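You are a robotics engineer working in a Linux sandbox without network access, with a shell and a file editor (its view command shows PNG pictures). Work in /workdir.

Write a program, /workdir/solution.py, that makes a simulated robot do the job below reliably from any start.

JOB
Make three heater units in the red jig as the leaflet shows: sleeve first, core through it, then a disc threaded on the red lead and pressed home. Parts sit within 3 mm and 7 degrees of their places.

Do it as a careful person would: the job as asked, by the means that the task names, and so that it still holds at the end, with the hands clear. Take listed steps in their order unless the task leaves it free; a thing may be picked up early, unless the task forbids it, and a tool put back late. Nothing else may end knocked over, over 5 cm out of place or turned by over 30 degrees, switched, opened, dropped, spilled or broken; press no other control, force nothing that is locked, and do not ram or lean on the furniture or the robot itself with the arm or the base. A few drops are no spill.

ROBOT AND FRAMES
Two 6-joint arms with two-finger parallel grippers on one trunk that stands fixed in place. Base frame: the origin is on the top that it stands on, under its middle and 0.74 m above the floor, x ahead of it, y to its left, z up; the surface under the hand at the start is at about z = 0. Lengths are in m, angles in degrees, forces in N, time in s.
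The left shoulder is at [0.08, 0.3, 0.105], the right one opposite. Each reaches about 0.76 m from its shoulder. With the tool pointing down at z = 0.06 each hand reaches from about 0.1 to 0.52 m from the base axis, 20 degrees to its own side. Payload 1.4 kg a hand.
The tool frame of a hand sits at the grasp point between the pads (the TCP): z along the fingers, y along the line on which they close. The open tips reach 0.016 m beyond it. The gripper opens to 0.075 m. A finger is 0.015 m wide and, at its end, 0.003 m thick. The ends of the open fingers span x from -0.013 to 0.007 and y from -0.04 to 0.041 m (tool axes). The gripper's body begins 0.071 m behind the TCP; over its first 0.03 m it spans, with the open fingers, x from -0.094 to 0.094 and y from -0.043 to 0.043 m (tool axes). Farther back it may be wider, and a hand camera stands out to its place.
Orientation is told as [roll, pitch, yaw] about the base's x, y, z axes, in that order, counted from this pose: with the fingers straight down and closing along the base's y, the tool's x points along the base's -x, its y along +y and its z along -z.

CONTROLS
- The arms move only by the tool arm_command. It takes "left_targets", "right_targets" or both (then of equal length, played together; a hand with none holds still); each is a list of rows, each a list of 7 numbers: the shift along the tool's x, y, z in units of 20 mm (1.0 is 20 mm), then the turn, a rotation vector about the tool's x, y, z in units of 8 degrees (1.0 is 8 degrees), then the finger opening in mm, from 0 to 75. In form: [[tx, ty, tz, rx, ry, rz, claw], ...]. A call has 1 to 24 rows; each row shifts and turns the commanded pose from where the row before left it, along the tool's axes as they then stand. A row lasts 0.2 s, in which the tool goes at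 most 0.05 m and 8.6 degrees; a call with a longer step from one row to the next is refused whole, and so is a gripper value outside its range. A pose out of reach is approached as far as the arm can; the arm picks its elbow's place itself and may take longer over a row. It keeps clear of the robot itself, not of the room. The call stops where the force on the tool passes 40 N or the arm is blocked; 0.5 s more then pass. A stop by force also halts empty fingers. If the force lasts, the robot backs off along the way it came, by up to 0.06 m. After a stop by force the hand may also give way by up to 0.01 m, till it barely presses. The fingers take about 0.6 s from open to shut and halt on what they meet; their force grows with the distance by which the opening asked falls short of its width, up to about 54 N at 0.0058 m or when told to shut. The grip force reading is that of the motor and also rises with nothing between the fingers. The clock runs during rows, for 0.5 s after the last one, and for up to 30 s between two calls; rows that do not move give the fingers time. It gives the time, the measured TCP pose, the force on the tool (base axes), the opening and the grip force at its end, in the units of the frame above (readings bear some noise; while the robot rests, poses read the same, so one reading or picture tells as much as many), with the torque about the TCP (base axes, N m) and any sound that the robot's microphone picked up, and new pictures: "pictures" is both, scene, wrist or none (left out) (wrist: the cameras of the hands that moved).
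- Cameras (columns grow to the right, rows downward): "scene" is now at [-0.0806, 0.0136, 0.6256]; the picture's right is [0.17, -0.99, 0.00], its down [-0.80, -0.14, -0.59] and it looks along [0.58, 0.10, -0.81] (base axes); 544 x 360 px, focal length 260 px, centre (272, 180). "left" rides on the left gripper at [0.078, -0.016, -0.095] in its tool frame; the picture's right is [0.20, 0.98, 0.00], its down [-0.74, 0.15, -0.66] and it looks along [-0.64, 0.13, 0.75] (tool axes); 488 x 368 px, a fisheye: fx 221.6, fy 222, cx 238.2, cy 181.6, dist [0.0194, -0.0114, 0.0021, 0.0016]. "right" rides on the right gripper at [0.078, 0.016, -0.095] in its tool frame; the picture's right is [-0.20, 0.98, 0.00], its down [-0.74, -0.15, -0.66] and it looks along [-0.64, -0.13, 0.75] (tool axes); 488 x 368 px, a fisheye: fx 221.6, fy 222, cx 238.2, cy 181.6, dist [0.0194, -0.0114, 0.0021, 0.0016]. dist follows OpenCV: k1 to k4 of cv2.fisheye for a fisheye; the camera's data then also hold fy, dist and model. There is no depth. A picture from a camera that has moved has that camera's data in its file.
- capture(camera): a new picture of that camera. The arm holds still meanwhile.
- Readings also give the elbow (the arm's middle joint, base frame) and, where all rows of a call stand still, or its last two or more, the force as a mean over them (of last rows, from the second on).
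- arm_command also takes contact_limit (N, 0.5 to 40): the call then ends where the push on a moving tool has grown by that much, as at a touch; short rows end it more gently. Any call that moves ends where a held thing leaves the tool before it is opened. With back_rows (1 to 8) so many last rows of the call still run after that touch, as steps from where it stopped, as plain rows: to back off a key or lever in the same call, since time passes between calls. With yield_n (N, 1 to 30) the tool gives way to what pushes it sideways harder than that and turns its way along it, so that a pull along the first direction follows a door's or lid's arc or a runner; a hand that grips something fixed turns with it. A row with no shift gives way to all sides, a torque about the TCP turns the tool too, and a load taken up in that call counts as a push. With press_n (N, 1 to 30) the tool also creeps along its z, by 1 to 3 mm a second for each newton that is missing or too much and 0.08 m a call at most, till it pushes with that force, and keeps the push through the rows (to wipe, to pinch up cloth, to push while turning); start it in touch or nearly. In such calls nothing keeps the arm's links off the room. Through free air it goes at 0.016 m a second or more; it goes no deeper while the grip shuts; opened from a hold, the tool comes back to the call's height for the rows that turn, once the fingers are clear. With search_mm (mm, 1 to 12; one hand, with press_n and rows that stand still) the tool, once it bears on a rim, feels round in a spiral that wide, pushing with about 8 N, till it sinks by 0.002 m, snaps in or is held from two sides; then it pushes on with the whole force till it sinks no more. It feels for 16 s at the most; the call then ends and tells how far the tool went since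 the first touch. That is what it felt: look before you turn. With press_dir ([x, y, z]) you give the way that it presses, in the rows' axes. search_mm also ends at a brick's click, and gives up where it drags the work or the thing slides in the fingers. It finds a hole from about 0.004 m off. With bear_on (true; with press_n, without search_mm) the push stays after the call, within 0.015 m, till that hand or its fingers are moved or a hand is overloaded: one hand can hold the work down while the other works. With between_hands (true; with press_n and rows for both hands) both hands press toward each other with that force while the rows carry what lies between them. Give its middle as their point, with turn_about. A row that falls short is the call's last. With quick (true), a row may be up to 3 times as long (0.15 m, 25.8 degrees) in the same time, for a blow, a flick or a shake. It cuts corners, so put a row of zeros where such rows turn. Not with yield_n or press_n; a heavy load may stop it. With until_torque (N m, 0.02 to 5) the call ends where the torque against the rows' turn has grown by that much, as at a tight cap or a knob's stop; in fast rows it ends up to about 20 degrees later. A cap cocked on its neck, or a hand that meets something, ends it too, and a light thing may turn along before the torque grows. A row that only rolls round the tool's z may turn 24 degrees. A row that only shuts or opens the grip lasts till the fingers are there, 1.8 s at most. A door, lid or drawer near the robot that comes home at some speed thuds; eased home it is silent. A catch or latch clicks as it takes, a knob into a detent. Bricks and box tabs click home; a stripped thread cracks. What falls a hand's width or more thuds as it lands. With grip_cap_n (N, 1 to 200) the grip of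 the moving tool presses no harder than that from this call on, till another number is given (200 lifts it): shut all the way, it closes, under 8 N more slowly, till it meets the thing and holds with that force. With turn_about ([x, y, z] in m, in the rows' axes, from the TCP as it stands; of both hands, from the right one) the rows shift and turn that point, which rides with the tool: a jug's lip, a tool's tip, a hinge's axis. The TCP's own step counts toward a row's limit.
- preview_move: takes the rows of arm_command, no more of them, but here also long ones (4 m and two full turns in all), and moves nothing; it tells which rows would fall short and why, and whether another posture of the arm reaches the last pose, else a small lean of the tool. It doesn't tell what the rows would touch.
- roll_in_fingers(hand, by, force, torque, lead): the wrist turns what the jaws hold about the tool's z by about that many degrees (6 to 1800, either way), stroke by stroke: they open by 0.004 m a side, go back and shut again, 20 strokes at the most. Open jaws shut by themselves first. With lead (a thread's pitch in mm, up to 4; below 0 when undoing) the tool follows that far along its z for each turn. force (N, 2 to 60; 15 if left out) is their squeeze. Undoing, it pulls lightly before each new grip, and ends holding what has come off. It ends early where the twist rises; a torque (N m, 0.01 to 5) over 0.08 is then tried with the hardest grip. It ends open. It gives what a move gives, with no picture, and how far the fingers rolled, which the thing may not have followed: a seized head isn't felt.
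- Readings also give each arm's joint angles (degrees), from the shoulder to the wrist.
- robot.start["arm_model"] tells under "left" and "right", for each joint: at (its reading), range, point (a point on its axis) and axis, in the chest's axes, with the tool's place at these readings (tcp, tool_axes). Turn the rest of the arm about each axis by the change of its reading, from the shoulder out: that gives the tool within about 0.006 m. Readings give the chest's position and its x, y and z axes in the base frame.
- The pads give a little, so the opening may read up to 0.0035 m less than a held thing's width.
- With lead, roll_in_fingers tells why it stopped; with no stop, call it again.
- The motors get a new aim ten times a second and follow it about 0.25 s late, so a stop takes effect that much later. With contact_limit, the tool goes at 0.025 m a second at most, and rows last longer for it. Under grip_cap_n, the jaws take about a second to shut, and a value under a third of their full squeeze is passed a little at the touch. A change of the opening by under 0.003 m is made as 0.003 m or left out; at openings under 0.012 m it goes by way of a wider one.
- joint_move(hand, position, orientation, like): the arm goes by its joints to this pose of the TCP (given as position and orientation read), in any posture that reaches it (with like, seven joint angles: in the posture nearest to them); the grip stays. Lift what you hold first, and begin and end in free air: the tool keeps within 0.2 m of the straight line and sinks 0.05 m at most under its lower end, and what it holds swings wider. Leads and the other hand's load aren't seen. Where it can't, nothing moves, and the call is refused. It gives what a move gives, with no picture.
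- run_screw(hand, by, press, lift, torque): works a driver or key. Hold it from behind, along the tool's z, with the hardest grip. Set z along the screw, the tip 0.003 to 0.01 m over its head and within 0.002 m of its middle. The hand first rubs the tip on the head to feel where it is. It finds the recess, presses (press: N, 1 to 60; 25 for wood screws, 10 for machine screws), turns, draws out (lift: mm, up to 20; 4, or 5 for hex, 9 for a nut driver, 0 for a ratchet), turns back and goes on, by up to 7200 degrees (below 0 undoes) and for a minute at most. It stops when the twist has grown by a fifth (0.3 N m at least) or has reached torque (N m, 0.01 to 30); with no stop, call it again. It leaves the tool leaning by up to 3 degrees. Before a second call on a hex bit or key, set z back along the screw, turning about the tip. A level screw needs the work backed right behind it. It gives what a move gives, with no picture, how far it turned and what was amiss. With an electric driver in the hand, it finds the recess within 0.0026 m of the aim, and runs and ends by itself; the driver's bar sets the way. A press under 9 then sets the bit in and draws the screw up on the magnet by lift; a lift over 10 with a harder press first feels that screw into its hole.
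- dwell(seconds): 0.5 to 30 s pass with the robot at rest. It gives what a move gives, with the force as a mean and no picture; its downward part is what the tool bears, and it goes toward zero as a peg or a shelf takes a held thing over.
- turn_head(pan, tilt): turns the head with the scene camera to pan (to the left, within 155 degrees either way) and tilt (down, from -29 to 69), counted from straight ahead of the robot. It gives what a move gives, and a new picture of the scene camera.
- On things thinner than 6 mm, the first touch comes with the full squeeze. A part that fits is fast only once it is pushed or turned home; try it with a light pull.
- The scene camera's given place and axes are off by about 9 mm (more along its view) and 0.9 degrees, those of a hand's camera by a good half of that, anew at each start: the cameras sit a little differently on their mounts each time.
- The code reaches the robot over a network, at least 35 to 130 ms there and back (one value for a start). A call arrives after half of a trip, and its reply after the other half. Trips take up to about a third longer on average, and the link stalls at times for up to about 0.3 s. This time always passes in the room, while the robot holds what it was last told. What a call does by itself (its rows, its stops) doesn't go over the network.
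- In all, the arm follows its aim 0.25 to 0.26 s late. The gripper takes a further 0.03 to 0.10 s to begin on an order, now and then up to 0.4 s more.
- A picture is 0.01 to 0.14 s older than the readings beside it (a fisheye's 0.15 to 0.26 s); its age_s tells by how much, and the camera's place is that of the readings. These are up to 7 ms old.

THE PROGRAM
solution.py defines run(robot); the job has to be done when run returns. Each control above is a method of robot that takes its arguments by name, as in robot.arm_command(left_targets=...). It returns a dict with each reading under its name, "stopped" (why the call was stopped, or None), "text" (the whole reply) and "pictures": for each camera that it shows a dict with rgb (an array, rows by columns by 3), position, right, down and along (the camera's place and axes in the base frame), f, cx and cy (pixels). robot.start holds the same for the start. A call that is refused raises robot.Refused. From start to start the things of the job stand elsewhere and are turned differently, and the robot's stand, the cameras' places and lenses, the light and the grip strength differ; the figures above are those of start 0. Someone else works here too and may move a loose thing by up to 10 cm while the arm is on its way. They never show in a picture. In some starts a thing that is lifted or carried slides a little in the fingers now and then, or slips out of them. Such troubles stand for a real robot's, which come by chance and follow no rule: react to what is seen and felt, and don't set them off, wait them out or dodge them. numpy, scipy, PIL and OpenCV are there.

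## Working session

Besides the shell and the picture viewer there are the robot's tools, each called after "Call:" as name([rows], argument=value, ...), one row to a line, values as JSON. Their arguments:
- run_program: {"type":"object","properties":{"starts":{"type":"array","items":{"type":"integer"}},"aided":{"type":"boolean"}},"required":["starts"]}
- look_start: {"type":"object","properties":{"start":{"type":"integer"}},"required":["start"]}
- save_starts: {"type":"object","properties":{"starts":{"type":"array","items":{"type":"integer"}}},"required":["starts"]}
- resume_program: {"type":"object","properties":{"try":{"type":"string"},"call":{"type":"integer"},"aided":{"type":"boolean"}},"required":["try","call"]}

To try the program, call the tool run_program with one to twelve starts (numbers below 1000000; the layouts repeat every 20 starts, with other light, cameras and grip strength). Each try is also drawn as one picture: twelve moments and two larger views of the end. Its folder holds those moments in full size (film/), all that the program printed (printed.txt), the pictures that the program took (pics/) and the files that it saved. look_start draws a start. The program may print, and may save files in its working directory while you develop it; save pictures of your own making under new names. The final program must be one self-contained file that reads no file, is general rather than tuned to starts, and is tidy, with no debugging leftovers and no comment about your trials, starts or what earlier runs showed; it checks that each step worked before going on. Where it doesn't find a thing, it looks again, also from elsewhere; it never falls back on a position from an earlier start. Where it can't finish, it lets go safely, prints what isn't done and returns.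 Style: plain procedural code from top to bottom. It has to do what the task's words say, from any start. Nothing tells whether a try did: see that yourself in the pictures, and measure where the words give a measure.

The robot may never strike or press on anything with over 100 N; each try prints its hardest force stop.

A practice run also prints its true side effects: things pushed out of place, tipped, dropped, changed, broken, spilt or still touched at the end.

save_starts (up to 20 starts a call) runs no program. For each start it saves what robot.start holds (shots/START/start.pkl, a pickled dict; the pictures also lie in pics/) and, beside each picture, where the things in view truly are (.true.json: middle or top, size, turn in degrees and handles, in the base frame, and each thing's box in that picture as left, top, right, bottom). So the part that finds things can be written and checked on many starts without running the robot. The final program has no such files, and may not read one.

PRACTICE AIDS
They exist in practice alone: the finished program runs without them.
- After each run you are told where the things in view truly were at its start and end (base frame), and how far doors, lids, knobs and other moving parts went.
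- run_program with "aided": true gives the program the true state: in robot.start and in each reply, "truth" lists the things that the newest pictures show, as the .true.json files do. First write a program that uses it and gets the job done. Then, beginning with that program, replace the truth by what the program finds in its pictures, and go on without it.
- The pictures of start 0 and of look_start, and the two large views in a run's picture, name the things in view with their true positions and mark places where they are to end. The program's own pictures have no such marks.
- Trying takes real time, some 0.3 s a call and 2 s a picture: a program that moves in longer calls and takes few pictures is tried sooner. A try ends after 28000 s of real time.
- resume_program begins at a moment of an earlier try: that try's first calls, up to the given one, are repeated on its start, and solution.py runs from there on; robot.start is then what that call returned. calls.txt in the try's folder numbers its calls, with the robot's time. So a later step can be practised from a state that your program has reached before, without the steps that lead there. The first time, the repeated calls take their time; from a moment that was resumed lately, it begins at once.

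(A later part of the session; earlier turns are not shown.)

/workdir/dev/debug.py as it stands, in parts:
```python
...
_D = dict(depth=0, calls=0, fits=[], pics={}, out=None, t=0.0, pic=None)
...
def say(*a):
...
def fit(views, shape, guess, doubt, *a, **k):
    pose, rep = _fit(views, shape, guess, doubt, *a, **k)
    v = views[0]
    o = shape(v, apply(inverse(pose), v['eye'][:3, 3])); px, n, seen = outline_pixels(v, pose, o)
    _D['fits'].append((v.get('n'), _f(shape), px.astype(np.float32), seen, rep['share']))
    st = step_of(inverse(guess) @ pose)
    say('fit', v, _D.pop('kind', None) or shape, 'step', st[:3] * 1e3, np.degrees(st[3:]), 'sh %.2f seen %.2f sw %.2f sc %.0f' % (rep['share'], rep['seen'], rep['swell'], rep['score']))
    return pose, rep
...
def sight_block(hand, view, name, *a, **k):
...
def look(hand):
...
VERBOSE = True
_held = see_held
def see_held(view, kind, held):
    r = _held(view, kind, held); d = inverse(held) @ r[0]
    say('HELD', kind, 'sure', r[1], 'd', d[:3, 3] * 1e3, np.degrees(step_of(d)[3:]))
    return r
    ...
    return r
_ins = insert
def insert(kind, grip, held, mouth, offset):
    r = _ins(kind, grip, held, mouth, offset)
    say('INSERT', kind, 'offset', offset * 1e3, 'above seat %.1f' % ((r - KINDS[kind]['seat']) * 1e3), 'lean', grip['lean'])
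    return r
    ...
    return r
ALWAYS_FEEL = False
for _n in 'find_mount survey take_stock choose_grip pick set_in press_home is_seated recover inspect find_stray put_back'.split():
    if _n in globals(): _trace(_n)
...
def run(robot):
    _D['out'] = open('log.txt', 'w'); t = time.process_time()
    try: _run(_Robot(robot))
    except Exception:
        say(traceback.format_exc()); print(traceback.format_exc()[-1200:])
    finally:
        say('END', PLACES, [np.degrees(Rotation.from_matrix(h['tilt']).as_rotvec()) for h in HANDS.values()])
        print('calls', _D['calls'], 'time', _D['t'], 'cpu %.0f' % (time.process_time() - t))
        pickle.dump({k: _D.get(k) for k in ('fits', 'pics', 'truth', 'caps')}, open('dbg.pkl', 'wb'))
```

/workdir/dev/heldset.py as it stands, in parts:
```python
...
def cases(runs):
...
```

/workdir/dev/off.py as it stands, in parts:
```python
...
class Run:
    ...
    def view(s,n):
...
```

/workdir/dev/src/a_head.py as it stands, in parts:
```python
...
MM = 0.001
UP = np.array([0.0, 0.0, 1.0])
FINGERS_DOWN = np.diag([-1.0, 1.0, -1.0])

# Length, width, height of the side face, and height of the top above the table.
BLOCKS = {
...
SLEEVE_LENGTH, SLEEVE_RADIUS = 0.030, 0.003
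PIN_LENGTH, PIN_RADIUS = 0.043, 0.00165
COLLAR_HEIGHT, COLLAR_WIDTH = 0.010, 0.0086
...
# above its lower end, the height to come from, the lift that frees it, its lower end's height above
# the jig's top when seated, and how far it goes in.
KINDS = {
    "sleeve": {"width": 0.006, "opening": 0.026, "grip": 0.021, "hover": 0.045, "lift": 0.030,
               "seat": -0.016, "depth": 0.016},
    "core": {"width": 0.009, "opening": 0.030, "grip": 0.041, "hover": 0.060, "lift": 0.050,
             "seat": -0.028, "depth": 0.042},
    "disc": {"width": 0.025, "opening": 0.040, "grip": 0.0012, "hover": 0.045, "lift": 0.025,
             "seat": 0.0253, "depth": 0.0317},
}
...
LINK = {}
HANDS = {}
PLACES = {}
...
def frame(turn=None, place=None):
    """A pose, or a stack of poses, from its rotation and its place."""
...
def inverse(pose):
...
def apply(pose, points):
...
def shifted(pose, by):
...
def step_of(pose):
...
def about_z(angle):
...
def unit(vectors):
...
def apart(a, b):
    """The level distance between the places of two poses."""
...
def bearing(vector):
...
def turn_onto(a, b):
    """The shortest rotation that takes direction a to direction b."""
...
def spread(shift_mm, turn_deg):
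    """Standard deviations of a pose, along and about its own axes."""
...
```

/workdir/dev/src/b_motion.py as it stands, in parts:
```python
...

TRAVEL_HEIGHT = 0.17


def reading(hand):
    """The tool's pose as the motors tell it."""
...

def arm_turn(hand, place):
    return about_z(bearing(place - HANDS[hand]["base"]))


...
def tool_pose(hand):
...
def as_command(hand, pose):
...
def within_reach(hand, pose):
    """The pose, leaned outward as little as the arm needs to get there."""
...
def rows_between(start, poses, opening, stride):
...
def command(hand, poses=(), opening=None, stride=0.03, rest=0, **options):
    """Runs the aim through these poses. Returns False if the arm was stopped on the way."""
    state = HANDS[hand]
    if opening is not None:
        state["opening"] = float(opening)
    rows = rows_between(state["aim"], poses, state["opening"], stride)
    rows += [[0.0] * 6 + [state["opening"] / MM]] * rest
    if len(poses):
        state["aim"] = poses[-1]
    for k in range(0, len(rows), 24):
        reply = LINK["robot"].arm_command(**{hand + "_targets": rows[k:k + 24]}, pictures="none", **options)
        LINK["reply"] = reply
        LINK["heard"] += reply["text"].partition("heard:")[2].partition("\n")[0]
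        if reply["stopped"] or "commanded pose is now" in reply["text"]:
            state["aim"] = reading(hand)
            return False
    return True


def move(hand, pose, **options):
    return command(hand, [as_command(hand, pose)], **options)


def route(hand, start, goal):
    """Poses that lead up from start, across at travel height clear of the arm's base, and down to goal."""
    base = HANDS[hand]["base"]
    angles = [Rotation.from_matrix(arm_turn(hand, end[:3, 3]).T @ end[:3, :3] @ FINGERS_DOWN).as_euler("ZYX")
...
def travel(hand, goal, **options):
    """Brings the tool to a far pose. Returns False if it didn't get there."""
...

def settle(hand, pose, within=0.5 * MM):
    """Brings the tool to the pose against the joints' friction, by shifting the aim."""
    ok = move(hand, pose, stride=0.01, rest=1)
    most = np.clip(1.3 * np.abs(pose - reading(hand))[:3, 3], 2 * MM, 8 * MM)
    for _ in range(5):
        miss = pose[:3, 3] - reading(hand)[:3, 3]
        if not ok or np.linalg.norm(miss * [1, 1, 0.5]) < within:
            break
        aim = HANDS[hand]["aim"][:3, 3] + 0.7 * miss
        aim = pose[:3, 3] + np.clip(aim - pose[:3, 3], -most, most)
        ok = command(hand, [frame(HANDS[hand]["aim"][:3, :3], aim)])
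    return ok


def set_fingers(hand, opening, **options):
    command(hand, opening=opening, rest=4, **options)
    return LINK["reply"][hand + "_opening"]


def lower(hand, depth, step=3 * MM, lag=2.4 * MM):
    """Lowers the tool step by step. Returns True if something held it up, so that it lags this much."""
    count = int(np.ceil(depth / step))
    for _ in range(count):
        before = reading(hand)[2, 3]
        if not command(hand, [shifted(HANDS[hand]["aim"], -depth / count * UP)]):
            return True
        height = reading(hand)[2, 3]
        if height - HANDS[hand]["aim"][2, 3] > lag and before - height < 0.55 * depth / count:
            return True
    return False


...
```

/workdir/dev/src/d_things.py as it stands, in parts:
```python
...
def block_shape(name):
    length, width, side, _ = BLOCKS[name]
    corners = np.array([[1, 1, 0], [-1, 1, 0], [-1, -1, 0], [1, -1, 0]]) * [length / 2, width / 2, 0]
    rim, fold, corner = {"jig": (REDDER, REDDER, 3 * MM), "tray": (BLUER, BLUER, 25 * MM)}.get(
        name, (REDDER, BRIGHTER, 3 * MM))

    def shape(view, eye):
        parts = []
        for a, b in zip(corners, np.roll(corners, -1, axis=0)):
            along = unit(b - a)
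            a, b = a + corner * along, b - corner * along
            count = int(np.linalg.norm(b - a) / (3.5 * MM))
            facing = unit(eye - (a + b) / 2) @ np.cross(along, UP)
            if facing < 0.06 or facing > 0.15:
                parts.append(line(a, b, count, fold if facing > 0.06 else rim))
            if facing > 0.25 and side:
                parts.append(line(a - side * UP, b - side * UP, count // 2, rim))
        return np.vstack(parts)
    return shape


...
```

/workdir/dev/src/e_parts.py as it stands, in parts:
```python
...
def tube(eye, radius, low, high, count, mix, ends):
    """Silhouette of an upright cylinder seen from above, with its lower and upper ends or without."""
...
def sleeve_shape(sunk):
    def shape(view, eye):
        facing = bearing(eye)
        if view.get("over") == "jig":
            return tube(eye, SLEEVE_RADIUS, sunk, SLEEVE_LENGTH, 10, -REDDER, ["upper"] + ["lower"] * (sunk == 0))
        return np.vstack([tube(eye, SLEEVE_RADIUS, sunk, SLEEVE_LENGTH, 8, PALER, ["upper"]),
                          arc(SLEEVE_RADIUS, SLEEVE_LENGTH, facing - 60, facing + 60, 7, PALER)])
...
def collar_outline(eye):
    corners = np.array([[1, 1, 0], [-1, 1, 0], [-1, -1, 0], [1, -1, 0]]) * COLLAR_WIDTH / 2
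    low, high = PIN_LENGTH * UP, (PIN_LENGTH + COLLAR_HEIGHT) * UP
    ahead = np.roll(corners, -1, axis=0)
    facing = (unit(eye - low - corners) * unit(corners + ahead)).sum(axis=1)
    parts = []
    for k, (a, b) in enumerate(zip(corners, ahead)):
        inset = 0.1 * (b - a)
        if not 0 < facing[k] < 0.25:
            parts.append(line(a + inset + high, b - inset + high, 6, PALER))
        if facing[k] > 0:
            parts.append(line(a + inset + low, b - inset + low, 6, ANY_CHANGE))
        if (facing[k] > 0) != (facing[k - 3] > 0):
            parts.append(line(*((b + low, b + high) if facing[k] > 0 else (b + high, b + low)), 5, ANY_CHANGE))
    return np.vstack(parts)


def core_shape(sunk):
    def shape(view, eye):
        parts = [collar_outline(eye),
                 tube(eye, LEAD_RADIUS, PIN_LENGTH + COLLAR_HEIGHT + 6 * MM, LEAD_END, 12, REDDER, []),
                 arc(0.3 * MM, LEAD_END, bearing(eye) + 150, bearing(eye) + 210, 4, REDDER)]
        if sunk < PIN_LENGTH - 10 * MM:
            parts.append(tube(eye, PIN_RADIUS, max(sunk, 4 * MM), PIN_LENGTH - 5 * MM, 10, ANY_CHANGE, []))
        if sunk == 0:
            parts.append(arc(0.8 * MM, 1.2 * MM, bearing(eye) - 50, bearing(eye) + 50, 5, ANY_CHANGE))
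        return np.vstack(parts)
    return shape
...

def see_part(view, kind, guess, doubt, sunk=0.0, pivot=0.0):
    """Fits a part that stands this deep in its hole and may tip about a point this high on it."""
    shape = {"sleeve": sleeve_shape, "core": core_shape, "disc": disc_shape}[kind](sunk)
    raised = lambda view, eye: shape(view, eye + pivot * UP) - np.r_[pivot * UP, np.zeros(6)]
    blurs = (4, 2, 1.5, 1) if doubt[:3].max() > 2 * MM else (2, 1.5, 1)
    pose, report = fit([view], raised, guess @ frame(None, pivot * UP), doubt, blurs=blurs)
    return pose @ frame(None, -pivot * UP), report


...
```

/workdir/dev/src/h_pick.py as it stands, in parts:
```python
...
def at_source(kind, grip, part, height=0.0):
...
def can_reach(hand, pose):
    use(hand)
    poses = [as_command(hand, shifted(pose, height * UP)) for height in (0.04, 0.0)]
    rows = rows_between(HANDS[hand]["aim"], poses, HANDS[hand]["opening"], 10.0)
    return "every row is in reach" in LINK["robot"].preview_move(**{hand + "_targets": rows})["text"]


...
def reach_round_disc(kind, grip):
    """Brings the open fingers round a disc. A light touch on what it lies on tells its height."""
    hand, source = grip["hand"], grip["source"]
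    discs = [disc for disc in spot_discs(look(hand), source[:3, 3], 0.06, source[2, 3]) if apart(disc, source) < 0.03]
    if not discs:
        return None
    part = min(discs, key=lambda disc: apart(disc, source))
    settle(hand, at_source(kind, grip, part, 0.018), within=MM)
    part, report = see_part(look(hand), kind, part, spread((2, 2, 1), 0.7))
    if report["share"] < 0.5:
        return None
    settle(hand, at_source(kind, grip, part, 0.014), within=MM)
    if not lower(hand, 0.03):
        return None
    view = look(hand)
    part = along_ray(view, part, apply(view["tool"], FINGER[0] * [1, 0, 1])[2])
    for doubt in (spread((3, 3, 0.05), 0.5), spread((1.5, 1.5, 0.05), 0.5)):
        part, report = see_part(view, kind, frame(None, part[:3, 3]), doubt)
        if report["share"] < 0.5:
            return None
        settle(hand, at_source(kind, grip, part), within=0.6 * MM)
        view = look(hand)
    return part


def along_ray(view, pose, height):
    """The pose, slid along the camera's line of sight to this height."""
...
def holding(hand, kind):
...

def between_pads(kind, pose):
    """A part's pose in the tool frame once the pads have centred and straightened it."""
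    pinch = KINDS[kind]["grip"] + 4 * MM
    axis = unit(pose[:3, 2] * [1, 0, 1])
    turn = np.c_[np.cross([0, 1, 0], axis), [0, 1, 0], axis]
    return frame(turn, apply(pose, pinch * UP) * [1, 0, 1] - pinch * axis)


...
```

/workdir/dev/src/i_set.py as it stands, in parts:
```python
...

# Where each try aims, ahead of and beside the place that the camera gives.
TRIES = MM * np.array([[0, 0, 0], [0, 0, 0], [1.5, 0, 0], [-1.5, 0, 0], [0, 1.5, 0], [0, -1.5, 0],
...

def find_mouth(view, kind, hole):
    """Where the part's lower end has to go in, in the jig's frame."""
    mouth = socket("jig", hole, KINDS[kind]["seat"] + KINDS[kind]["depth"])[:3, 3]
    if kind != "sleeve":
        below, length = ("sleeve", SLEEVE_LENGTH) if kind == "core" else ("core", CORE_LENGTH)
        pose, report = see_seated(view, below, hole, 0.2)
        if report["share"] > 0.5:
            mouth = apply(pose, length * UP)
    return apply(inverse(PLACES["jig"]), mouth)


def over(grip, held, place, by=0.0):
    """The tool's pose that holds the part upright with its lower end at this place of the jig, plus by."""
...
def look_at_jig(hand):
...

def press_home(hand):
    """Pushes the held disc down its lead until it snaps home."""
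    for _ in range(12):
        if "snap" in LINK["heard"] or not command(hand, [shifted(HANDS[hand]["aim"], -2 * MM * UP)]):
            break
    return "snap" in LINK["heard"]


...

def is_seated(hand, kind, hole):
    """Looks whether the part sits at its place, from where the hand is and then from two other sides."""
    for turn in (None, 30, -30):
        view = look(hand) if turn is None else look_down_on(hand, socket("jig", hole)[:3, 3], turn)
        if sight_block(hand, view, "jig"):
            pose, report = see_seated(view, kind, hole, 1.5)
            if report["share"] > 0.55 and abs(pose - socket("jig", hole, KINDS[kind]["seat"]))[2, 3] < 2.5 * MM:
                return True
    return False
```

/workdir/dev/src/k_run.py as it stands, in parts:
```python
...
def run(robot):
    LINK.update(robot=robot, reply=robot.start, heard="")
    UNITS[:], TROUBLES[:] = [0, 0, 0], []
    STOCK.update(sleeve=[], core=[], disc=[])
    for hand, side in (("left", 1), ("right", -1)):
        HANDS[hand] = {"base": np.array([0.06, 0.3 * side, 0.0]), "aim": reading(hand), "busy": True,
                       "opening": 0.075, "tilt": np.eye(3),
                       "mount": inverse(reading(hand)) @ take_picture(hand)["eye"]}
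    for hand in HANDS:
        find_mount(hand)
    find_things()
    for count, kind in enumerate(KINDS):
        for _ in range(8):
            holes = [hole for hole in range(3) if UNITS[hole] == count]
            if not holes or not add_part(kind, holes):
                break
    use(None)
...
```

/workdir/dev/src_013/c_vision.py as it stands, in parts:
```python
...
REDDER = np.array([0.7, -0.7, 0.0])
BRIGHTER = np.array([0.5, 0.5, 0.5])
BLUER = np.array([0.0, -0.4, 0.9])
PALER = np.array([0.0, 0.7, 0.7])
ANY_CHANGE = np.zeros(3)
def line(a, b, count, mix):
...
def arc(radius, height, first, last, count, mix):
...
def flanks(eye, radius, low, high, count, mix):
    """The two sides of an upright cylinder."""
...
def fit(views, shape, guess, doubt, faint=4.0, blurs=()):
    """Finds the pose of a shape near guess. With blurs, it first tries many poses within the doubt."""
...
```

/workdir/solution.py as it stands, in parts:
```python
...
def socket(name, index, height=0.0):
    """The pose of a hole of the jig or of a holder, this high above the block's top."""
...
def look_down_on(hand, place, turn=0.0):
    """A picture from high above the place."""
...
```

View /workdir/v/a.png

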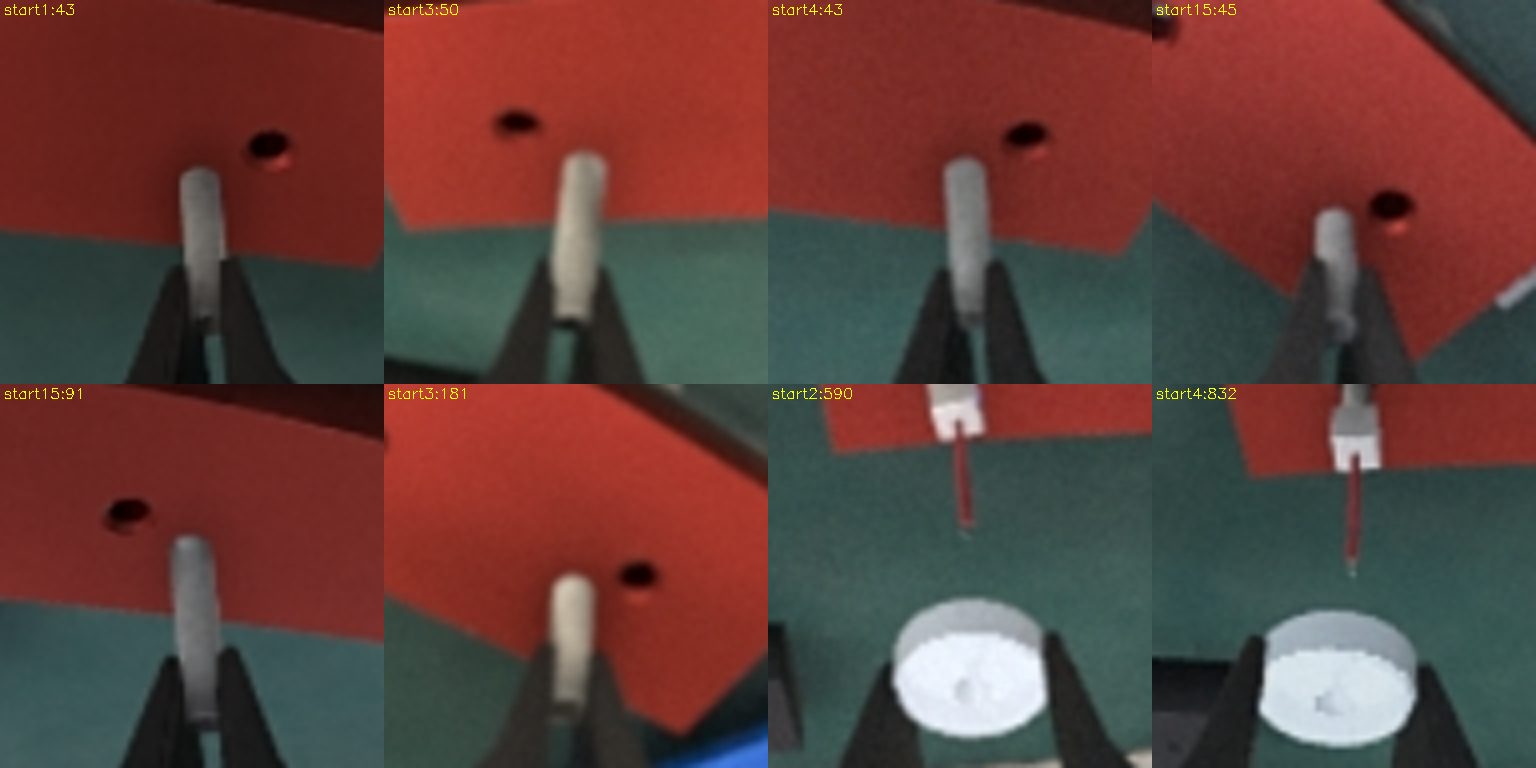

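```bash
cd /workdir/dev; python3 - <<'P'
def sub(f,a,b):
    s=open(f).read();assert s.count(a)==1,(f,a,s.count(a));open(f,'w').write(s.replace(a,b))
sub('src/d_things.py',"""    corners = np.array([[1, 1, 0], [-1, 1, 0], [-1, -1, 0], [1, -1, 0]]) * [length / 2, width / 2, 0]
    rim, fold, corner = {"jig": (REDDER, REDDER, 3 * MM), "tray": (BLUER, BLUER, 25 * MM)}.get(
        name, (REDDER, BRIGHTER, 3 * MM))
""","""    fold, bevel = (REDDER, 0.5 * MM) if name == "jig" else (BRIGHTER, 0.0)
    corners = CORNERS * [length / 2, width / 2, 0] - bevel * UP
""")
sub('src/d_things.py',"a, b = a + corner * along, b - corner * along","a, b = a + 3 * MM * along, b - 3 * MM * along")
sub('src/d_things.py',"fold if facing > 0.06 else rim))","fold if facing > 0.06 else REDDER))")
sub('src/d_things.py',"""            if facing > 0.25 and side:
                parts.append(line(a - side * UP, b - side * UP, count // 2, rim))""","""            if facing > 0.25:
                parts.append(line(a - side * UP, b - side * UP, count // 2, REDDER))""")
sub('src/c_vision.py',"BLUER = np.array([0.0, -0.4, 0.9])\n","")
sub('src/a_head.py',"FINGERS_DOWN = np.diag([-1.0, 1.0, -1.0])\n","FINGERS_DOWN = np.diag([-1.0, 1.0, -1.0])\nCORNERS = np.array([[1, 1, 0], [-1, 1, 0], [-1, -1, 0], [1, -1, 0]])\n")
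sub('src/e_parts.py',"corners = np.array([[1, 1, 0], [-1, 1, 0], [-1, -1, 0], [1, -1, 0]]) * COLLAR_WIDTH / 2","corners = CORNERS * COLLAR_WIDTH / 2")
sub('src/e_parts.py',"""            return tube(eye, SLEEVE_RADIUS, sunk, SLEEVE_LENGTH, 10, -REDDER, ["upper"] + ["lower"] * (sunk == 0))
""","""            return np.vstack([tube(eye, SLEEVE_RADIUS, sunk, SLEEVE_LENGTH, 10, -REDDER, []),
                              arc(2.5 * MM, SLEEVE_LENGTH - 0.3 * MM, facing + 135, facing + 225, 9, -REDDER)])
""")
sub('src/e_parts.py',"""        if sunk == 0:
            parts.append(arc(0.8 * MM, 1.2 * MM, bearing(eye) - 50, bearing(eye) + 50, 5, ANY_CHANGE))
""","")
sub('src/e_parts.py',"def see_part(view","""def end_shape(kind):
    \"\"\"The lower end of a sleeve or core against the red jig. Blur makes it look a little short.\"\"\"
    radius, low, high, blunt, short = MM * np.array((3, 1.5, 14, 2.5, 0.3) if kind == "sleeve" else (1.65, 4, 22, 0.5, 1.7))

    def shape(view, eye):
        return np.vstack([flanks(eye, radius, low, high, 8, -REDDER),
                          arc(blunt, short, bearing(eye) - 45, bearing(eye) + 45, 8, -REDDER)])
    return shape


def see_part(view""")
P
cat > t_tip.py <<'P'
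from heldset import *
import collections
JIG={'1':(0.327,0.08),'2':(0.327,-0.02),'3':(0.177,0.18),'4':(0.327,0.08),'15':(0.177,0.23)}
g=collections.defaultdict(list)
for c in cases(['015_start%s'%k for k in JIG]):
    v=c['R'].view(c['n']);t=c['t'];kind=c['kind'];guess=v['tool']@c['held']
    if kind=='disc':
        if (c['run'],c['pick']) in g: continue
        g[c['run'],c['pick']]=None
        for rot in (6,):
            p,r=see_part(v,'disc',guess,spread((0.4,0.6,2),(1.5,rot,1)),pivot=0.005);s=step_of(inverse(guess)@p)
            print(c['run'],c['n'],'true tilt',t['tilt'],'fit tilt',np.degrees(p[:2,2]),'prior tilt',np.degrees(guess[:2,2]),'step',s[:3]*1e3,'sh %.2f sw %.2f'%(r['share'],r['swell']))
        continue
    if t['tilt']>2: continue
    pose,rep=fit([v],end_shape(kind),guess,spread((0.01,1.2,4),(1,0.01,0.01)),blurs=(3,2,1.5,1))
    J=PLACES['jig']@frame(None,[0,0,0.0005]);jt=frame(about_z(-90),[*JIG[c['run'].split('start')[1]],0.032]);W=jt@inverse(J)
    L={'sleeve':0.030,'core':0.085}[kind];z=np.mean([t['centre'][2]-L/2,t['foot_top_z'][0]+0.0001*t['tilt'],t['foot_top_z'][1]-L-0.0001*t['tilt']])
    eye=W@v['eye'];p=along_ray({'eye':eye},W@pose,z)[:3,3]
    h=unit((p-eye[:3,3])*[1,1,0]);s=np.cross(UP,h);d=(p-[*t['centre'][:2],z])*1e3
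    g[kind,c['run'],c['pick']].append((d@h,d@s,(pose-guess)[2,3]*1e3,rep['share']))
for kind in ('sleeve','core'):
    A=np.array([np.r_[np.median(a,axis=0),np.array(a)[:,3].min()] for k,a in g.items() if k[0]==kind]);print(kind,'mean',A.mean(0),'std',A.std(0));print(A.T)
P
python3 t_tip.py
```

```text
015_start1 850 true tilt 1 fit tilt [-2.31  0.82] prior tilt [-0.53 -0.12] step [0.54 0.06 0.08] sh 0.73 sw -0.14
015_start1 903 true tilt 0 fit tilt [-2.71 -0.53] prior tilt [-0.01 -0.11] step [0.87 0.13 0.17] sh 0.78 sw -0.36
015_start1 954 true tilt 0 fit tilt [-2.14  0.43] prior tilt [-0.01  0.15] step [ 0.78  0.12 -0.51] sh 0.82 sw -0.35
015_start2 593 true tilt 6 fit tilt [-6.52 -2.16] prior tilt [ 0.03 -0.26] step [ 0.94 -0.35 -0.16] sh 0.90 sw -0.13
015_start2 690 true tilt 1 fit tilt [-1.65 -0.05] prior tilt [-0.32 -0.21] step [ 0.6   0.1  -0.27] sh 0.90 sw -0.21
015_start2 739 true tilt 0 fit tilt [-0.93 -0.04] prior tilt [-0.46 -0.05] step [ 0.56  0.1  -0.  ] sh 0.84 sw -0.24
015_start3 818 true tilt 0 fit tilt [-0.21 -0.45] prior tilt [ 1.1  -0.66] step [ 0.54  0.14 -0.61] sh 0.89 sw -0.18
015_start3 924 true tilt 0 fit tilt [-0.98 -0.34] prior tilt [ 1.12 -0.51] step [ 0.58  0.18 -0.39] sh 0.88 sw -0.16
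015_start3 998 true tilt 1 fit tilt [-0.46  0.43] prior tilt [ 0.91 -0.23] step [0.64 0.08 1.64] sh 0.79 sw -0.17
015_start4 835 true tilt 0 fit tilt [-1.26 -0.03] prior tilt [-0.22 -0.15] step [ 0.63  0.14 -0.3 ] sh 0.81 sw -0.26
015_start4 896 true tilt 1 fit tilt [-1.15 -0.45] prior tilt [-0.19  0.14] step [ 0.49  0.44 -0.52] sh 0.88 sw -0.16
015_start15 814 true tilt 1 fit tilt [-1.14 -2.22] prior tilt [ 0.45 -0.79] step [ 0.7   0.19 -0.18] sh 0.85 sw -0.33
sleeve mean [-0.09 -0.39 -0.2   0.95  0.92] std [0.35 0.33 0.69 0.03 0.04]
[[ 0.03 -0.34 -0.31 -0.23  0.1   0.25  0.22  0.34  0.17  0.21  0.08 -0.39  0.08 -0.67 -0.88]
 [-0.04 -0.7  -0.88 -0.2   0.29 -0.64 -0.47 -0.69 -0.12 -0.02 -0.82 -0.61 -0.37 -0.44 -0.11]
 [-0.24 -0.08 -0.36  1.03  1.13 -0.07 -1.54 -0.32 -0.89 -0.93  0.19  0.12  0.04 -0.13 -0.99]
 [ 0.97  0.98  0.98  0.97  0.95  0.96  0.89  0.88  0.95  0.96  0.93  0.98  0.94  0.95  0.96]
 [ 0.97  0.97  0.98  0.88  0.91  0.95  0.85  0.86  0.95  0.93  0.91  0.9   0.93  0.93  0.96]]
core mean [-0.22 -0.16 -0.69  0.86  0.75] std [0.68 0.48 1.06 0.1  0.12]
[[-0.89 -1.01  0.16 -1.09  0.29  0.31 -0.13 -0.62 -0.76  0.58  0.4   1.21 -0.02 -1.01 -0.77]
 [-0.04 -0.22 -0.12 -0.06 -0.09  0.17 -0.18 -0.43  0.59  0.65 -0.09 -0.37  0.11 -1.1  -1.15]
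 [ 0.23  0.41 -1.42  1.63 -0.45 -2.39 -1.96 -1.12 -2.43 -0.01 -0.04 -1.02 -0.85 -0.59 -0.39]
 [ 0.83  0.95  0.89  0.97  0.78  0.9   0.93  0.89  0.87  0.98  0.7   0.8   0.68  0.96  0.72]
 [ 0.73  0.74  0.81  0.97  0.64  0.81  0.89  0.81  0.82  0.61  0.54  0.62  0.62  0.94  0.72]]
```

```bash
cd /workdir/dev; cat > sub.py <<'P'
def sub(f,a,b):
    f='/workdir/dev/'+f;s=open(f).read();assert s.count(a)==1,(f,a,s.count(a));open(f,'w').write(s.replace(a,b))
def cut(f,a,b,new):
    "replace from the start of a up to the start of b (None: end)"
    f='/workdir/dev/'+f;s=open(f).read();assert s.count(a)==1,(f,a,s.count(a));i=s.index(a);j=len(s) if b is None else s.index(b,i);open(f,'w').write(s[:i]+new+s[j:])
P
python3 - <<'P'
from sub import *
f='src/b_motion.py'
sub(f,"""            state["aim"] = reading(hand)
            return False
    return True


def move(hand, pose, **options):
    return command(hand, [as_command(hand, pose)], **options)
""","""            state["aim"] = reading(hand)
            return False
    if np.linalg.norm(force_on(hand)) < TOUCH:
        lag = np.clip((reading(hand) - state["aim"])[:3, 3], -6 * MM, 6 * MM)
        state["lag"] = 0.3 * state["lag"] + 0.7 * lag
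    return True


def move(hand, pose, **options):
    \"\"\"A short straight move, aimed off by as much as the soft joints lag behind hereabouts.\"\"\"
    return command(hand, [shifted(as_command(hand, pose), -HANDS[hand]["lag"])], **options)
""")
sub(f,"TRAVEL_HEIGHT = 0.17\n","TRAVEL_HEIGHT = 0.17\nTOUCH = 3.5\n")
sub(f,"def arm_turn(hand, place):","""def force_on(hand):
    return np.array(LINK["reply"][hand + "_force"])


def arm_turn(hand, place):""")
cut(f,"def settle(","def set_fingers",'''def settle(hand, pose, within=0.5 * MM):
    """Brings the tool to the pose against the joints' friction. Returns False if it was stopped."""
    for _ in range(6):
        if not move(hand, pose, stride=0.008):
            return False
        if np.linalg.norm((pose - reading(hand))[:3, 3] * [1, 1, 0.5]) < within:
            break
    return True


''')
cut(f,"def lower(",None,'''def lower(hand, depth, step=1.5 * MM, limit=TOUCH):
    """Lowers the tool step by step, giving way sideways. Returns True once it bears on something."""
    count = int(np.ceil(depth / step))
    for _ in range(count):
        sideways = force_on(hand) * [1, 1, 0]
        give = unit(sideways) * np.clip(np.linalg.norm(sideways) - 2, 0, 3) * 0.25 * MM
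        if not command(hand, [shifted(HANDS[hand]["aim"], give - depth / count * UP)]):
            return True
        if force_on(hand)[2] > limit and command(hand, rest=3) and force_on(hand)[2] > limit - 0.5:
            return True
    return False


def rise(hand, height):
    """Raises the tool straight up from where it really is."""
    start = frame(HANDS[hand]["aim"][:3, :3], reading(hand)[:3, 3] - HANDS[hand]["lag"])
    poses = [within_reach(hand, shifted(start, t * height * UP)) for t in (0.0, 0.25, 0.5, 0.75, 1.0)]
    return command(hand, poses, stride=0.008)
''')
sub('src/k_run.py','"opening": 0.075, "tilt": np.eye(3),','"opening": 0.075, "tilt": np.eye(3), "lag": np.zeros(3),')
f='src/h_pick.py'
sub(f,"""    poses = [as_command(hand, shifted(pose, height * UP)) for height in (0.04, 0.0)]
    rows = rows_between(HANDS[hand]["aim"], poses, HANDS[hand]["opening"], 10.0)
    return "every row is in reach" in LINK["robot"].preview_move(**{hand + "_targets": rows})["text"]
""","""    aim, goal = HANDS[hand]["aim"], as_command(hand, pose)
    rows = rows_between(aim, route(hand, aim, goal)[:-1] + [goal], HANDS[hand]["opening"], 10.0)
    return "every row is in reach" in LINK["robot"].preview_move(**{hand + "_targets": rows})["text"]
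""")
sub(f,"""    settle(hand, at_source(kind, grip, part, 0.014), within=MM)
    if not lower(hand, 0.03):""","""    settle(hand, at_source(kind, grip, part, 0.012), within=MM)
    if not lower(hand, 0.03, 2 * MM):""")
f='src/i_set.py'
cut(f,"# Where each try","def find_mouth",'''# Where each try aims, ahead of and beside the place that the camera gives, in units of the part's play.
TRIES = np.array([[0, 0, 0], [0, 0, 0], [1, 0, 0], [-1, 0, 0], [0, 1, 0], [0, -1, 0], [2, 0, 0], [-2, 0, 0]])


def see_seated(view, kind, hole, slack=0.2):
    """Fits a part at its seat in the jig, with this much doubt in mm about its height."""
    seat = KINDS[kind]["seat"]
    sunk = {"sleeve": MM - seat, "core": PIN_LENGTH, "disc": 0.0}[kind]
    lean = 2.5 if kind == "disc" else 1.2
    doubt = spread((0.5, 0.5, slack), (lean, lean, 20 if kind == "core" else 1))
    return see_part(view, kind, socket("jig", hole, seat), doubt, sunk, pivot=-seat)


''')
sub(f,"see_seated(view, below, hole, 0.2)","see_seated(view, below, hole)")
cut(f,"def see_held","def press_home",'''def see_held_disc(view, held):
    """The disc's pose in the tool frame as this picture shows it."""
    pose, report = see_part(view, "disc", view["tool"] @ held, spread((0.4, 0.6, 2), (1.5, 6, 1)), pivot=5 * MM)
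    return inverse(view["tool"]) @ pose if report["share"] > 0.5 else held


def feel_held(kind, grip, held, mouth):
    """Touches a sleeve or core down beside its hole. There one picture tells just where its end is."""
    hand, aside = grip["hand"], PLACES["jig"][:3, :3].T @ about_z(grip["set"])[:, 1]
    spot = (mouth + 0.013 * aside * (-1 if aside @ mouth > 0 else 1)) * [1, 1, 0]
    above = over(grip, held, spot, (mouth[2] + 0.010) * UP)
    move(hand, above, stride=0.012)
    move(hand, over(grip, held, spot, 0.007 * UP), stride=0.008)
    if lower(hand, 0.018):
        view = look_at_jig(hand)
        part = view["tool"] @ held
        seen, report = fit([view], end_shape(kind), part, spread((0.01, 1.2, 4), (1, 0.01, 0.01)), blurs=(3, 2, 1.5, 1))
        if report["share"] > 0.45:
            end = apply(inverse(view["tool"]), along_ray(view, seen, PLACES["jig"][2, 3] - 0.3 * MM)[:3, 3])
            axis = unit((apply(held, pinch_height(kind) * UP) - end) * [1, 0, 1])
            slid = abs(seen - part)[2, 3] > 2.5 * MM
            held = frame(turn_onto(held[:3, 2], axis if slid else held[:3, 2]) @ held[:3, :3], end)
    rise(hand, mouth[2] + 0.010)
    return held


def insert(kind, grip, held, mouth, offset):
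    """One try at the mouth. Returns the height over the jig's top that the part's lower end gets down to."""
    hand = grip["hand"]
    move(hand, over(grip, held, mouth, offset + 0.010 * UP), stride=0.012)
    for gap in (0.005, 0.003, 0.003, 0.003):
        settle(hand, over(grip, held, mouth, offset + gap * UP))
        look_at_jig(hand)
        if gap < 0.004 and apart(tool_pose(hand), over(grip, held, mouth, offset)) < 0.6 * MM:
            break
    if not lower(hand, 0.009, limit=5.0):
        lower(hand, KINDS[kind]["depth"], 2.5 * MM, 8.0)
    return apply(inverse(PLACES["jig"]) @ look_at_jig(hand)["tool"], held[:3, 3])[2]


def set_in(kind, grip, held):
    """Puts the held part into its place. Returns True once it has gone all the way down."""
    hand, hole, facts = grip["hand"], grip["hole"], KINDS[kind]
    mouth = apply(inverse(PLACES["jig"]), socket("jig", hole, facts["seat"] + facts["depth"])[:3, 3])
    travel(hand, over(grip, held, mouth, 0.028 * UP))
    for offset in facts["play"] * TRIES:
        view = look(hand)
        if not holding(hand, kind) or not sight_block(hand, view, "jig"):
            return False
        mouth = find_mouth(view, kind, hole)
        held = see_held_disc(view, held) if kind == "disc" else feel_held(kind, grip, held, mouth)
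        height = insert(kind, grip, held, mouth, about_z(grip["set"]) @ offset)
        if height < facts["seat"] + 0.006:
            return holding(hand, kind)
        rise(hand, mouth[2] - height + 0.028)
    return False


''')
cut(f,"def is_seated",None,'''def is_seated(hand, kind, hole):
    """Looks whether the part sits at its place, from where the hand is and then from two other sides."""
    for turn in (None, 30, -30):
        view = look(hand) if turn is None else look_down_on(hand, socket("jig", hole)[:3, 3], turn)
        if sight_block(hand, view, "jig"):
            pose, report = see_seated(view, kind, hole, 0.2 if kind == "disc" else 1.5)
            seat = socket("jig", hole, KINDS[kind]["seat"])
            if report["share"] > 0.65 and abs(pose - seat)[2, 3] < 2 * MM and apart(pose, seat) < 5 * MM:
                return True
    return False
''')
f='src/h_pick.py'
sub(f,'''def between_pads(kind, pose):
    """A part's pose in the tool frame once the pads have centred and straightened it."""
    pinch = KINDS[kind]["grip"] + 4 * MM
''','''def pinch_height(kind):
    return KINDS[kind]["grip"] + 4 * MM


def between_pads(kind, pose):
    """A part's pose in the tool frame once the pads have centred and straightened it."""
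    pinch = pinch_height(kind)
''')
f='src/a_head.py'
sub(f,'"seat": -0.016, "depth": 0.016}','"seat": -0.016, "depth": 0.016, "play": 0.0010}')
sub(f,'"seat": -0.028, "depth": 0.042}','"seat": -0.028, "depth": 0.042, "play": 0.0013}')
sub(f,'"seat": 0.0253, "depth": 0.0317}','"seat": 0.025, "depth": 0.032, "play": 0.0020}')
sub(f,"# the jig's top when seated, and how far it goes in.","# the jig's top when seated, how far it goes in, and how far off it still finds its way.")
f='debug.py'
cut(f,"_held = see_held","_ins = insert","""_held = see_held_disc
def see_held_disc(view, held):
    r = _held(view, held); d = inverse(held) @ r
    say('HOLD disc', 'd', d[:3, 3] * 1e3, np.degrees(step_of(d)[3:]), TRUE('disc', view))
    return r
def TRUE(kind, view=None):
    n = max(_D['pics']); tool = _D['pics'][n]['tool']; ts = [t for t in _D.get('truth', {}).get(n, []) if t['name'].endswith(kind)]
    if not ts: return ''
    t = min(ts, key=lambda t: np.linalg.norm(np.array(t['centre']) - tool[:3, 3]))
    return 'true %s z%d tilt %d' % (np.round(np.array(t['centre'][:2]) * 1e3), round(t['foot_top_z'][0] * 1e3), t['tilt'])
_chk = feel_held
def feel_held(kind, grip, held, mouth):
    r = _chk(kind, grip, held, mouth); d = inverse(held) @ r
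    say('HOLD', kind, 'd', d[:3, 3] * 1e3, np.degrees(step_of(d)[3:]), 'mouth', mouth * 1e3, TRUE(kind))
    return r
""")
sub(f,"'lean', grip['lean'])","'lean', grip['lean'], 'miss', (apply(tool_pose(grip['hand']), held[:3, 3]) - apply(PLACES['jig'], mouth))[:2] * 1e3, 'F', force_on(grip['hand']), TRUE(kind))")
sub(f,"ALWAYS_FEEL = False\n","")
sub(f,"    _D['fits'].append(","    _D.setdefault('poses', []).append((v.get('n'), _D.get('kind'), guess, pose, rep['share']))\n    _D['fits'].append(")
sub(f,"('fits', 'pics', 'truth', 'caps')","('fits', 'pics', 'truth', 'caps', 'poses')")
P
cat > sm.sh <<'P'
#!/bin/bash
# sm.sh RUN... : short summary
for r in "$@"; do echo == $r; grep -E "HOLD|INSERT|!!|PREVIEW|> (put_back|find_stray)|Error|< (pick|set_in|is_seated|press_home|choose_grip|survey) (False|None)" /workdir/runs/$r/log.txt | grep -v "None *stops so far" | grep -v "None *heard: snap" | sed 's/source:.*//; s/  */ /g; s/offset \[0. 0. 0.\] //; s/\(\.[0-9]\)[0-9]/\1/g' | cut -c1-${W:-135} | head -${N:-40}; done
P
chmod +x sm.sh; ./build.sh debug.py; python3 -m pyflakes /workdir/solution.py | head
```

```text
1309 lines
python3.13: No module named pyflakes
```

Call:
run_program(starts=[5,15,3,4,6,7], aided=true)

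```text
start 5: the program ran to its end; ended at 768 s after 706 calls; force stops 0; side effects: none; picture: runs/016_start5/film.png
truly, at the start (base frame, m): large core middle [0.365, 0.132, 0.047], turned -107.0 degrees; large core middle [0.354, 0.081, 0.047], turned -98.0 degrees; large core middle [0.347, 0.029, 0.047], turned -89.0 degrees; leaflet middle [0.52, 0.219, 0.133], turned -89.0 degrees; small carton middle [0.557, -0.17, 0.04], turned -93.0 degrees; core holder middle [0.355, 0.08, 0.013], turned -100.0 degrees; shallow disc tray middle [0.102, 0.504, 0.008], turned -91.0 degrees; small carton middle [0.547, 0.65, 0.05], turned -86.0 degrees; sleeve holder middle [0.103, 0.012, 0.008], turned -102.0 degrees
truly, at the end (base frame, m): large sleeve middle [0.177, 0.175, 0.031], turned -91.0 degrees; large core middle [0.178, 0.285, 0.047], turned -16.0 degrees; large sleeve middle [0.177, 0.285, 0.031], turned -105.0 degrees; large core middle [0.176, 0.231, 0.046], turned -81.0 degrees; large sleeve middle [0.177, 0.23, 0.031], turned -179.0 degrees; large core middle [0.176, 0.176, 0.046], turned -91.0 degrees; large disc middle [0.179, 0.285, 0.061], turned 175.0 degrees; large disc middle [0.175, 0.231, 0.061], turned 168.0 degrees; large disc middle [0.175, 0.177, 0.061], turned -163.0 degrees; shallow disc tray middle [0.102, 0.504, 0.008], turned -91.0 degrees; yellow tray middle [0.127, -0.685, 0.013], turned -90.0 degrees; small carton middle [0.557, -0.17, 0.04], turned -93.0 degrees; small carton middle [0.547, 0.65, 0.05], turned -86.0 degrees; packet middle [0.177, -0.835, 0.015], turned -76.0 degrees
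units [3, 3, 3]
calls 684 time 767.7 cpu 56

start 15: the program ran to its end; ended at 862 s after 789 calls; force stops 0; side effects: none; picture: runs/016_start15/film.png
truly, at the start (base frame, m): large core middle [0.255, 0.12, 0.047], turned -101.0 degrees; large core middle [0.247, 0.017, 0.047], turned -83.0 degrees; leaflet middle [0.482, 0.179, 0.133], turned -99.0 degrees; small carton middle [0.557, -0.17, 0.04], turned -93.0 degrees; core holder middle [0.25, 0.068, 0.013], turned -94.0 degrees; shallow disc tray middle [0.171, 0.529, 0.008], turned -64.0 degrees; small carton middle [0.547, 0.65, 0.05], turned -86.0 degrees; sleeve holder middle [0.107, -0.012, 0.008], turned -104.0 degrees
truly, at the end (base frame, m): large sleeve middle [0.177, 0.175, 0.031], turned -92.0 degrees; large core middle [0.176, 0.176, 0.046], turned -92.0 degrees; large sleeve middle [0.177, 0.23, 0.031], turned -169.0 degrees; large core middle [0.178, 0.286, 0.047], turned 11.0 degrees; large sleeve middle [0.177, 0.285, 0.031], turned -135.0 degrees; large core middle [0.176, 0.23, 0.047], turned 0.0 degrees; large disc middle [0.175, 0.23, 0.061], turned -120.0 degrees; large disc middle [0.179, 0.286, 0.061], turned -104.0 degrees; large disc middle [0.175, 0.177, 0.061], turned -124.0 degrees; shallow disc tray middle [0.171, 0.529, 0.008], turned -64.0 degrees; yellow tray middle [0.127, -0.685, 0.013], turned -90.0 degrees; small carton middle [0.557, -0.17, 0.04], turned -93.0 degrees; small carton middle [0.547, 0.65, 0.05], turned -86.0 degrees; packet middle [0.177, -0.835, 0.015], turned -76.0 degrees
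units [3, 3, 3]
calls 769 time 862.2 cpu 56

start 3: the program ran to its end; ended at 639 s after 608 calls; force stops 0; side effects: none; picture: runs/016_start3/film.png
truly, at the start (base frame, m): large core middle [0.375, 0.111, 0.047], turned -122.0 degrees; large core middle [0.351, 0.065, 0.047], turned -113.0 degrees; large core middle [0.331, 0.017, 0.047], turned -104.0 degrees; large disc middle [0.236, 0.41, 0.008], turned -117.0 degrees; large disc middle [0.244, 0.34, 0.008], turned -117.0 degrees; large disc middle [0.314, 0.359, 0.008], turned -117.0 degrees; shallow disc tray middle [0.263, 0.365, 0.008], turned -115.0 degrees; leaflet middle [0.531, 0.153, 0.133], turned -89.0 degrees; small carton middle [0.557, -0.22, 0.04], turned -93.0 degrees; core holder middle [0.352, 0.064, 0.013], turned -115.0 degrees; small carton middle [0.547, 0.6, 0.05], turned -86.0 degrees; sleeve holder middle [0.098, -0.108, 0.008], turned -86.0 degrees
truly, at the end (base frame, m): large sleeve middle [0.177, 0.125, 0.031], turned 45.0 degrees; large core middle [0.178, 0.18, 0.047], turned -90.0 degrees; large sleeve middle [0.177, 0.235, 0.031], turned 57.0 degrees; large core middle [0.178, 0.124, 0.047], turned -90.0 degrees; large sleeve middle [0.177, 0.18, 0.031], turned 45.0 degrees; large core middle [0.177, 0.235, 0.047], turned -80.0 degrees; large disc middle [0.178, 0.179, 0.061], turned -167.0 degrees; large disc middle [0.178, 0.124, 0.061], turned -84.0 degrees; large disc middle [0.177, 0.235, 0.061], turned -117.0 degrees; shallow disc tray middle [0.264, 0.366, 0.008], turned -116.0 degrees; small carton middle [0.557, -0.22, 0.04], turned -93.0 degrees; yellow tray middle [0.127, -0.735, 0.013], turned -90.0 degrees; sleeve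 holder middle [0.099, -0.109, 0.008], turned -86.0 degrees; small carton middle [0.547, 0.6, 0.05], turned -86.0 degrees
units [3, 3, 3]
calls 590 time 639.3 cpu 46

start 4: the program ran to its end; ended at 693 s after 681 calls; force stops 0; side effects: none; picture: runs/016_start4/film.png
truly, at the start (base frame, m): large core middle [0.494, -0.065, 0.047], turned -105.0 degrees; large core middle [0.484, -0.116, 0.047], turned -96.0 degrees; large core middle [0.478, -0.167, 0.047], turned -87.0 degrees; large disc middle [0.225, 0.36, 0.008], turned -56.0 degrees; large disc middle [0.29, 0.334, 0.008], turned -56.0 degrees; large disc middle [0.307, 0.403, 0.008], turned -56.0 degrees; shallow disc tray middle [0.278, 0.362, 0.008], turned -54.0 degrees; core holder middle [0.485, -0.117, 0.013], turned -98.0 degrees; leaflet middle [0.656, 0.143, 0.133], turned -86.0 degrees; small carton middle [0.707, -0.32, 0.04], turned -93.0 degrees; sleeve holder middle [0.179, -0.059, 0.008], turned -54.0 degrees; small carton middle [0.697, 0.5, 0.05], turned -86.0 degrees
truly, at the end (base frame, m): large sleeve middle [0.327, 0.08, 0.031], turned -89.0 degrees; large core middle [0.327, 0.026, 0.046], turned -90.0 degrees; large sleeve middle [0.327, 0.135, 0.031], turned -78.0 degrees; large core middle [0.328, 0.135, 0.047], turned -80.0 degrees; large sleeve middle [0.327, 0.025, 0.031], turned -90.0 degrees; large core middle [0.328, 0.081, 0.046], turned -89.0 degrees; large disc middle [0.328, 0.082, 0.061], turned -105.0 degrees; large disc middle [0.329, 0.135, 0.061], turned -77.0 degrees; large disc middle [0.327, 0.027, 0.061], turned -76.0 degrees; shallow disc tray middle [0.278, 0.362, 0.008], turned -54.0 degrees; core holder middle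 [0.485, -0.117, 0.013], turned -98.0 degrees; sleeve holder middle [0.179, -0.059, 0.008], turned -54.0 degrees; small carton middle [0.697, 0.5, 0.05], turned -86.0 degrees; yellow tray middle [0.277, -0.835, 0.013], turned -90.0 degrees; small carton middle [0.707, -0.32, 0.04], turned -93.0 degrees
units [3, 3, 3]
calls 663 time 693.3 cpu 49

start 6: the program ran to its end; ended at 618 s after 591 calls; force stops 0; side effects: none; picture: runs/016_start6/film.png
truly, at the start (base frame, m): large sleeve middle [0.251, -0.16, 0.019], turned -86.0 degrees; large core middle [0.521, -0.154, 0.047], turned -117.0 degrees; large sleeve middle [0.254, -0.212, 0.019], turned -86.0 degrees; large sleeve middle [0.257, -0.264, 0.019], turned -86.0 degrees; large core middle [0.486, -0.251, 0.047], turned -99.0 degrees; large disc middle [0.288, 0.208, 0.008], turned -66.0 degrees; large disc middle [0.348, 0.172, 0.008], turned -66.0 degrees; large disc middle [0.377, 0.237, 0.008], turned -66.0 degrees; shallow disc tray middle [0.341, 0.201, 0.008], turned -64.0 degrees; core holder middle [0.502, -0.203, 0.013], turned -110.0 degrees; sleeve holder middle [0.254, -0.212, 0.008], turned -86.0 degrees; small carton middle [0.697, 0.4, 0.05], turned -86.0 degrees; small carton middle [0.707, -0.42, 0.04], turned -93.0 degrees; leaflet middle [0.673, -0.035, 0.133], turned -92.0 degrees
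truly, at the end (base frame, m): large sleeve middle [0.327, -0.075, 0.031], turned -90.0 degrees; large core middle [0.327, -0.018, 0.046], turned -90.0 degrees; large sleeve middle [0.327, 0.035, 0.031], turned -88.0 degrees; large core middle [0.328, -0.074, 0.046], turned -90.0 degrees; large sleeve middle [0.327, -0.02, 0.031], turned -76.0 degrees; large core middle [0.327, 0.034, 0.047], turned -88.0 degrees; large disc middle [0.328, -0.073, 0.061], turned -53.0 degrees; large disc middle [0.327, 0.033, 0.061], turned -63.0 degrees; large disc middle [0.326, -0.018, 0.061], turned -56.0 degrees; sleeve holder middle [0.254, -0.212, 0.008], turned -86.0 degrees; shallow disc tray middle [0.341, 0.201, 0.008], turned -64.0 degrees; core holder middle [0.502, -0.203, 0.013], turned -110.0 degrees; small carton middle [0.697, 0.4, 0.05], turned -86.0 degrees; small carton middle [0.707, -0.42, 0.04], turned -93.0 degrees
units [3, 3, 3]
calls 573 time 618.0 cpu 47

start 7: the program ran to its end; ended at 631 s after 625 calls; force stops 0; side effects: none; picture: runs/016_start7/film.png
truly, at the start (base frame, m): large sleeve middle [0.254, -0.121, 0.019], turned -108.0 degrees; large core middle [0.434, -0.112, 0.047], turned -109.0 degrees; large core middle [0.422, -0.162, 0.047], turned -100.0 degrees; large core middle [0.413, -0.213, 0.047], turned -91.0 degrees; large disc middle [0.277, 0.333, 0.008], turned -110.0 degrees; large disc middle [0.295, 0.265, 0.008], turned -110.0 degrees; large disc middle [0.361, 0.293, 0.008], turned -110.0 degrees; shallow disc tray middle [0.309, 0.292, 0.008], turned -108.0 degrees; core holder middle [0.423, -0.163, 0.013], turned -102.0 degrees; sleeve holder middle [0.238, -0.17, 0.008], turned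 -108.0 degrees; leaflet middle [0.616, 0.148, 0.133], turned -91.0 degrees; small carton middle [0.707, -0.32, 0.04], turned -93.0 degrees; small carton middle [0.697, 0.5, 0.05], turned -86.0 degrees
truly, at the end (base frame, m): large sleeve middle [0.327, 0.135, 0.031], turned -90.0 degrees; large core middle [0.326, 0.024, 0.046], turned -80.0 degrees; large sleeve middle [0.327, 0.08, 0.031], turned -84.0 degrees; large core middle [0.326, 0.136, 0.046], turned 0.0 degrees; large sleeve middle [0.327, 0.025, 0.031], turned -80.0 degrees; large core middle [0.328, 0.08, 0.047], turned -80.0 degrees; large disc middle [0.325, 0.137, 0.061], turned -129.0 degrees; large disc middle [0.329, 0.08, 0.061], turned -100.0 degrees; large disc middle [0.325, 0.023, 0.061], turned -110.0 degrees; shallow disc tray middle [0.31, 0.292, 0.008], turned -108.0 degrees; sleeve holder middle [0.238, -0.17, 0.008], turned -108.0 degrees; core holder middle [0.423, -0.163, 0.013], turned -102.0 degrees; small carton middle [0.697, 0.5, 0.05], turned -86.0 degrees; yellow tray middle [0.277, -0.835, 0.013], turned -90.0 degrees; leaflet middle [0.616, 0.148, 0.133], turned -91.0 degrees
units [3, 3, 3]
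calls 607 time 630.9 cpu 50
```

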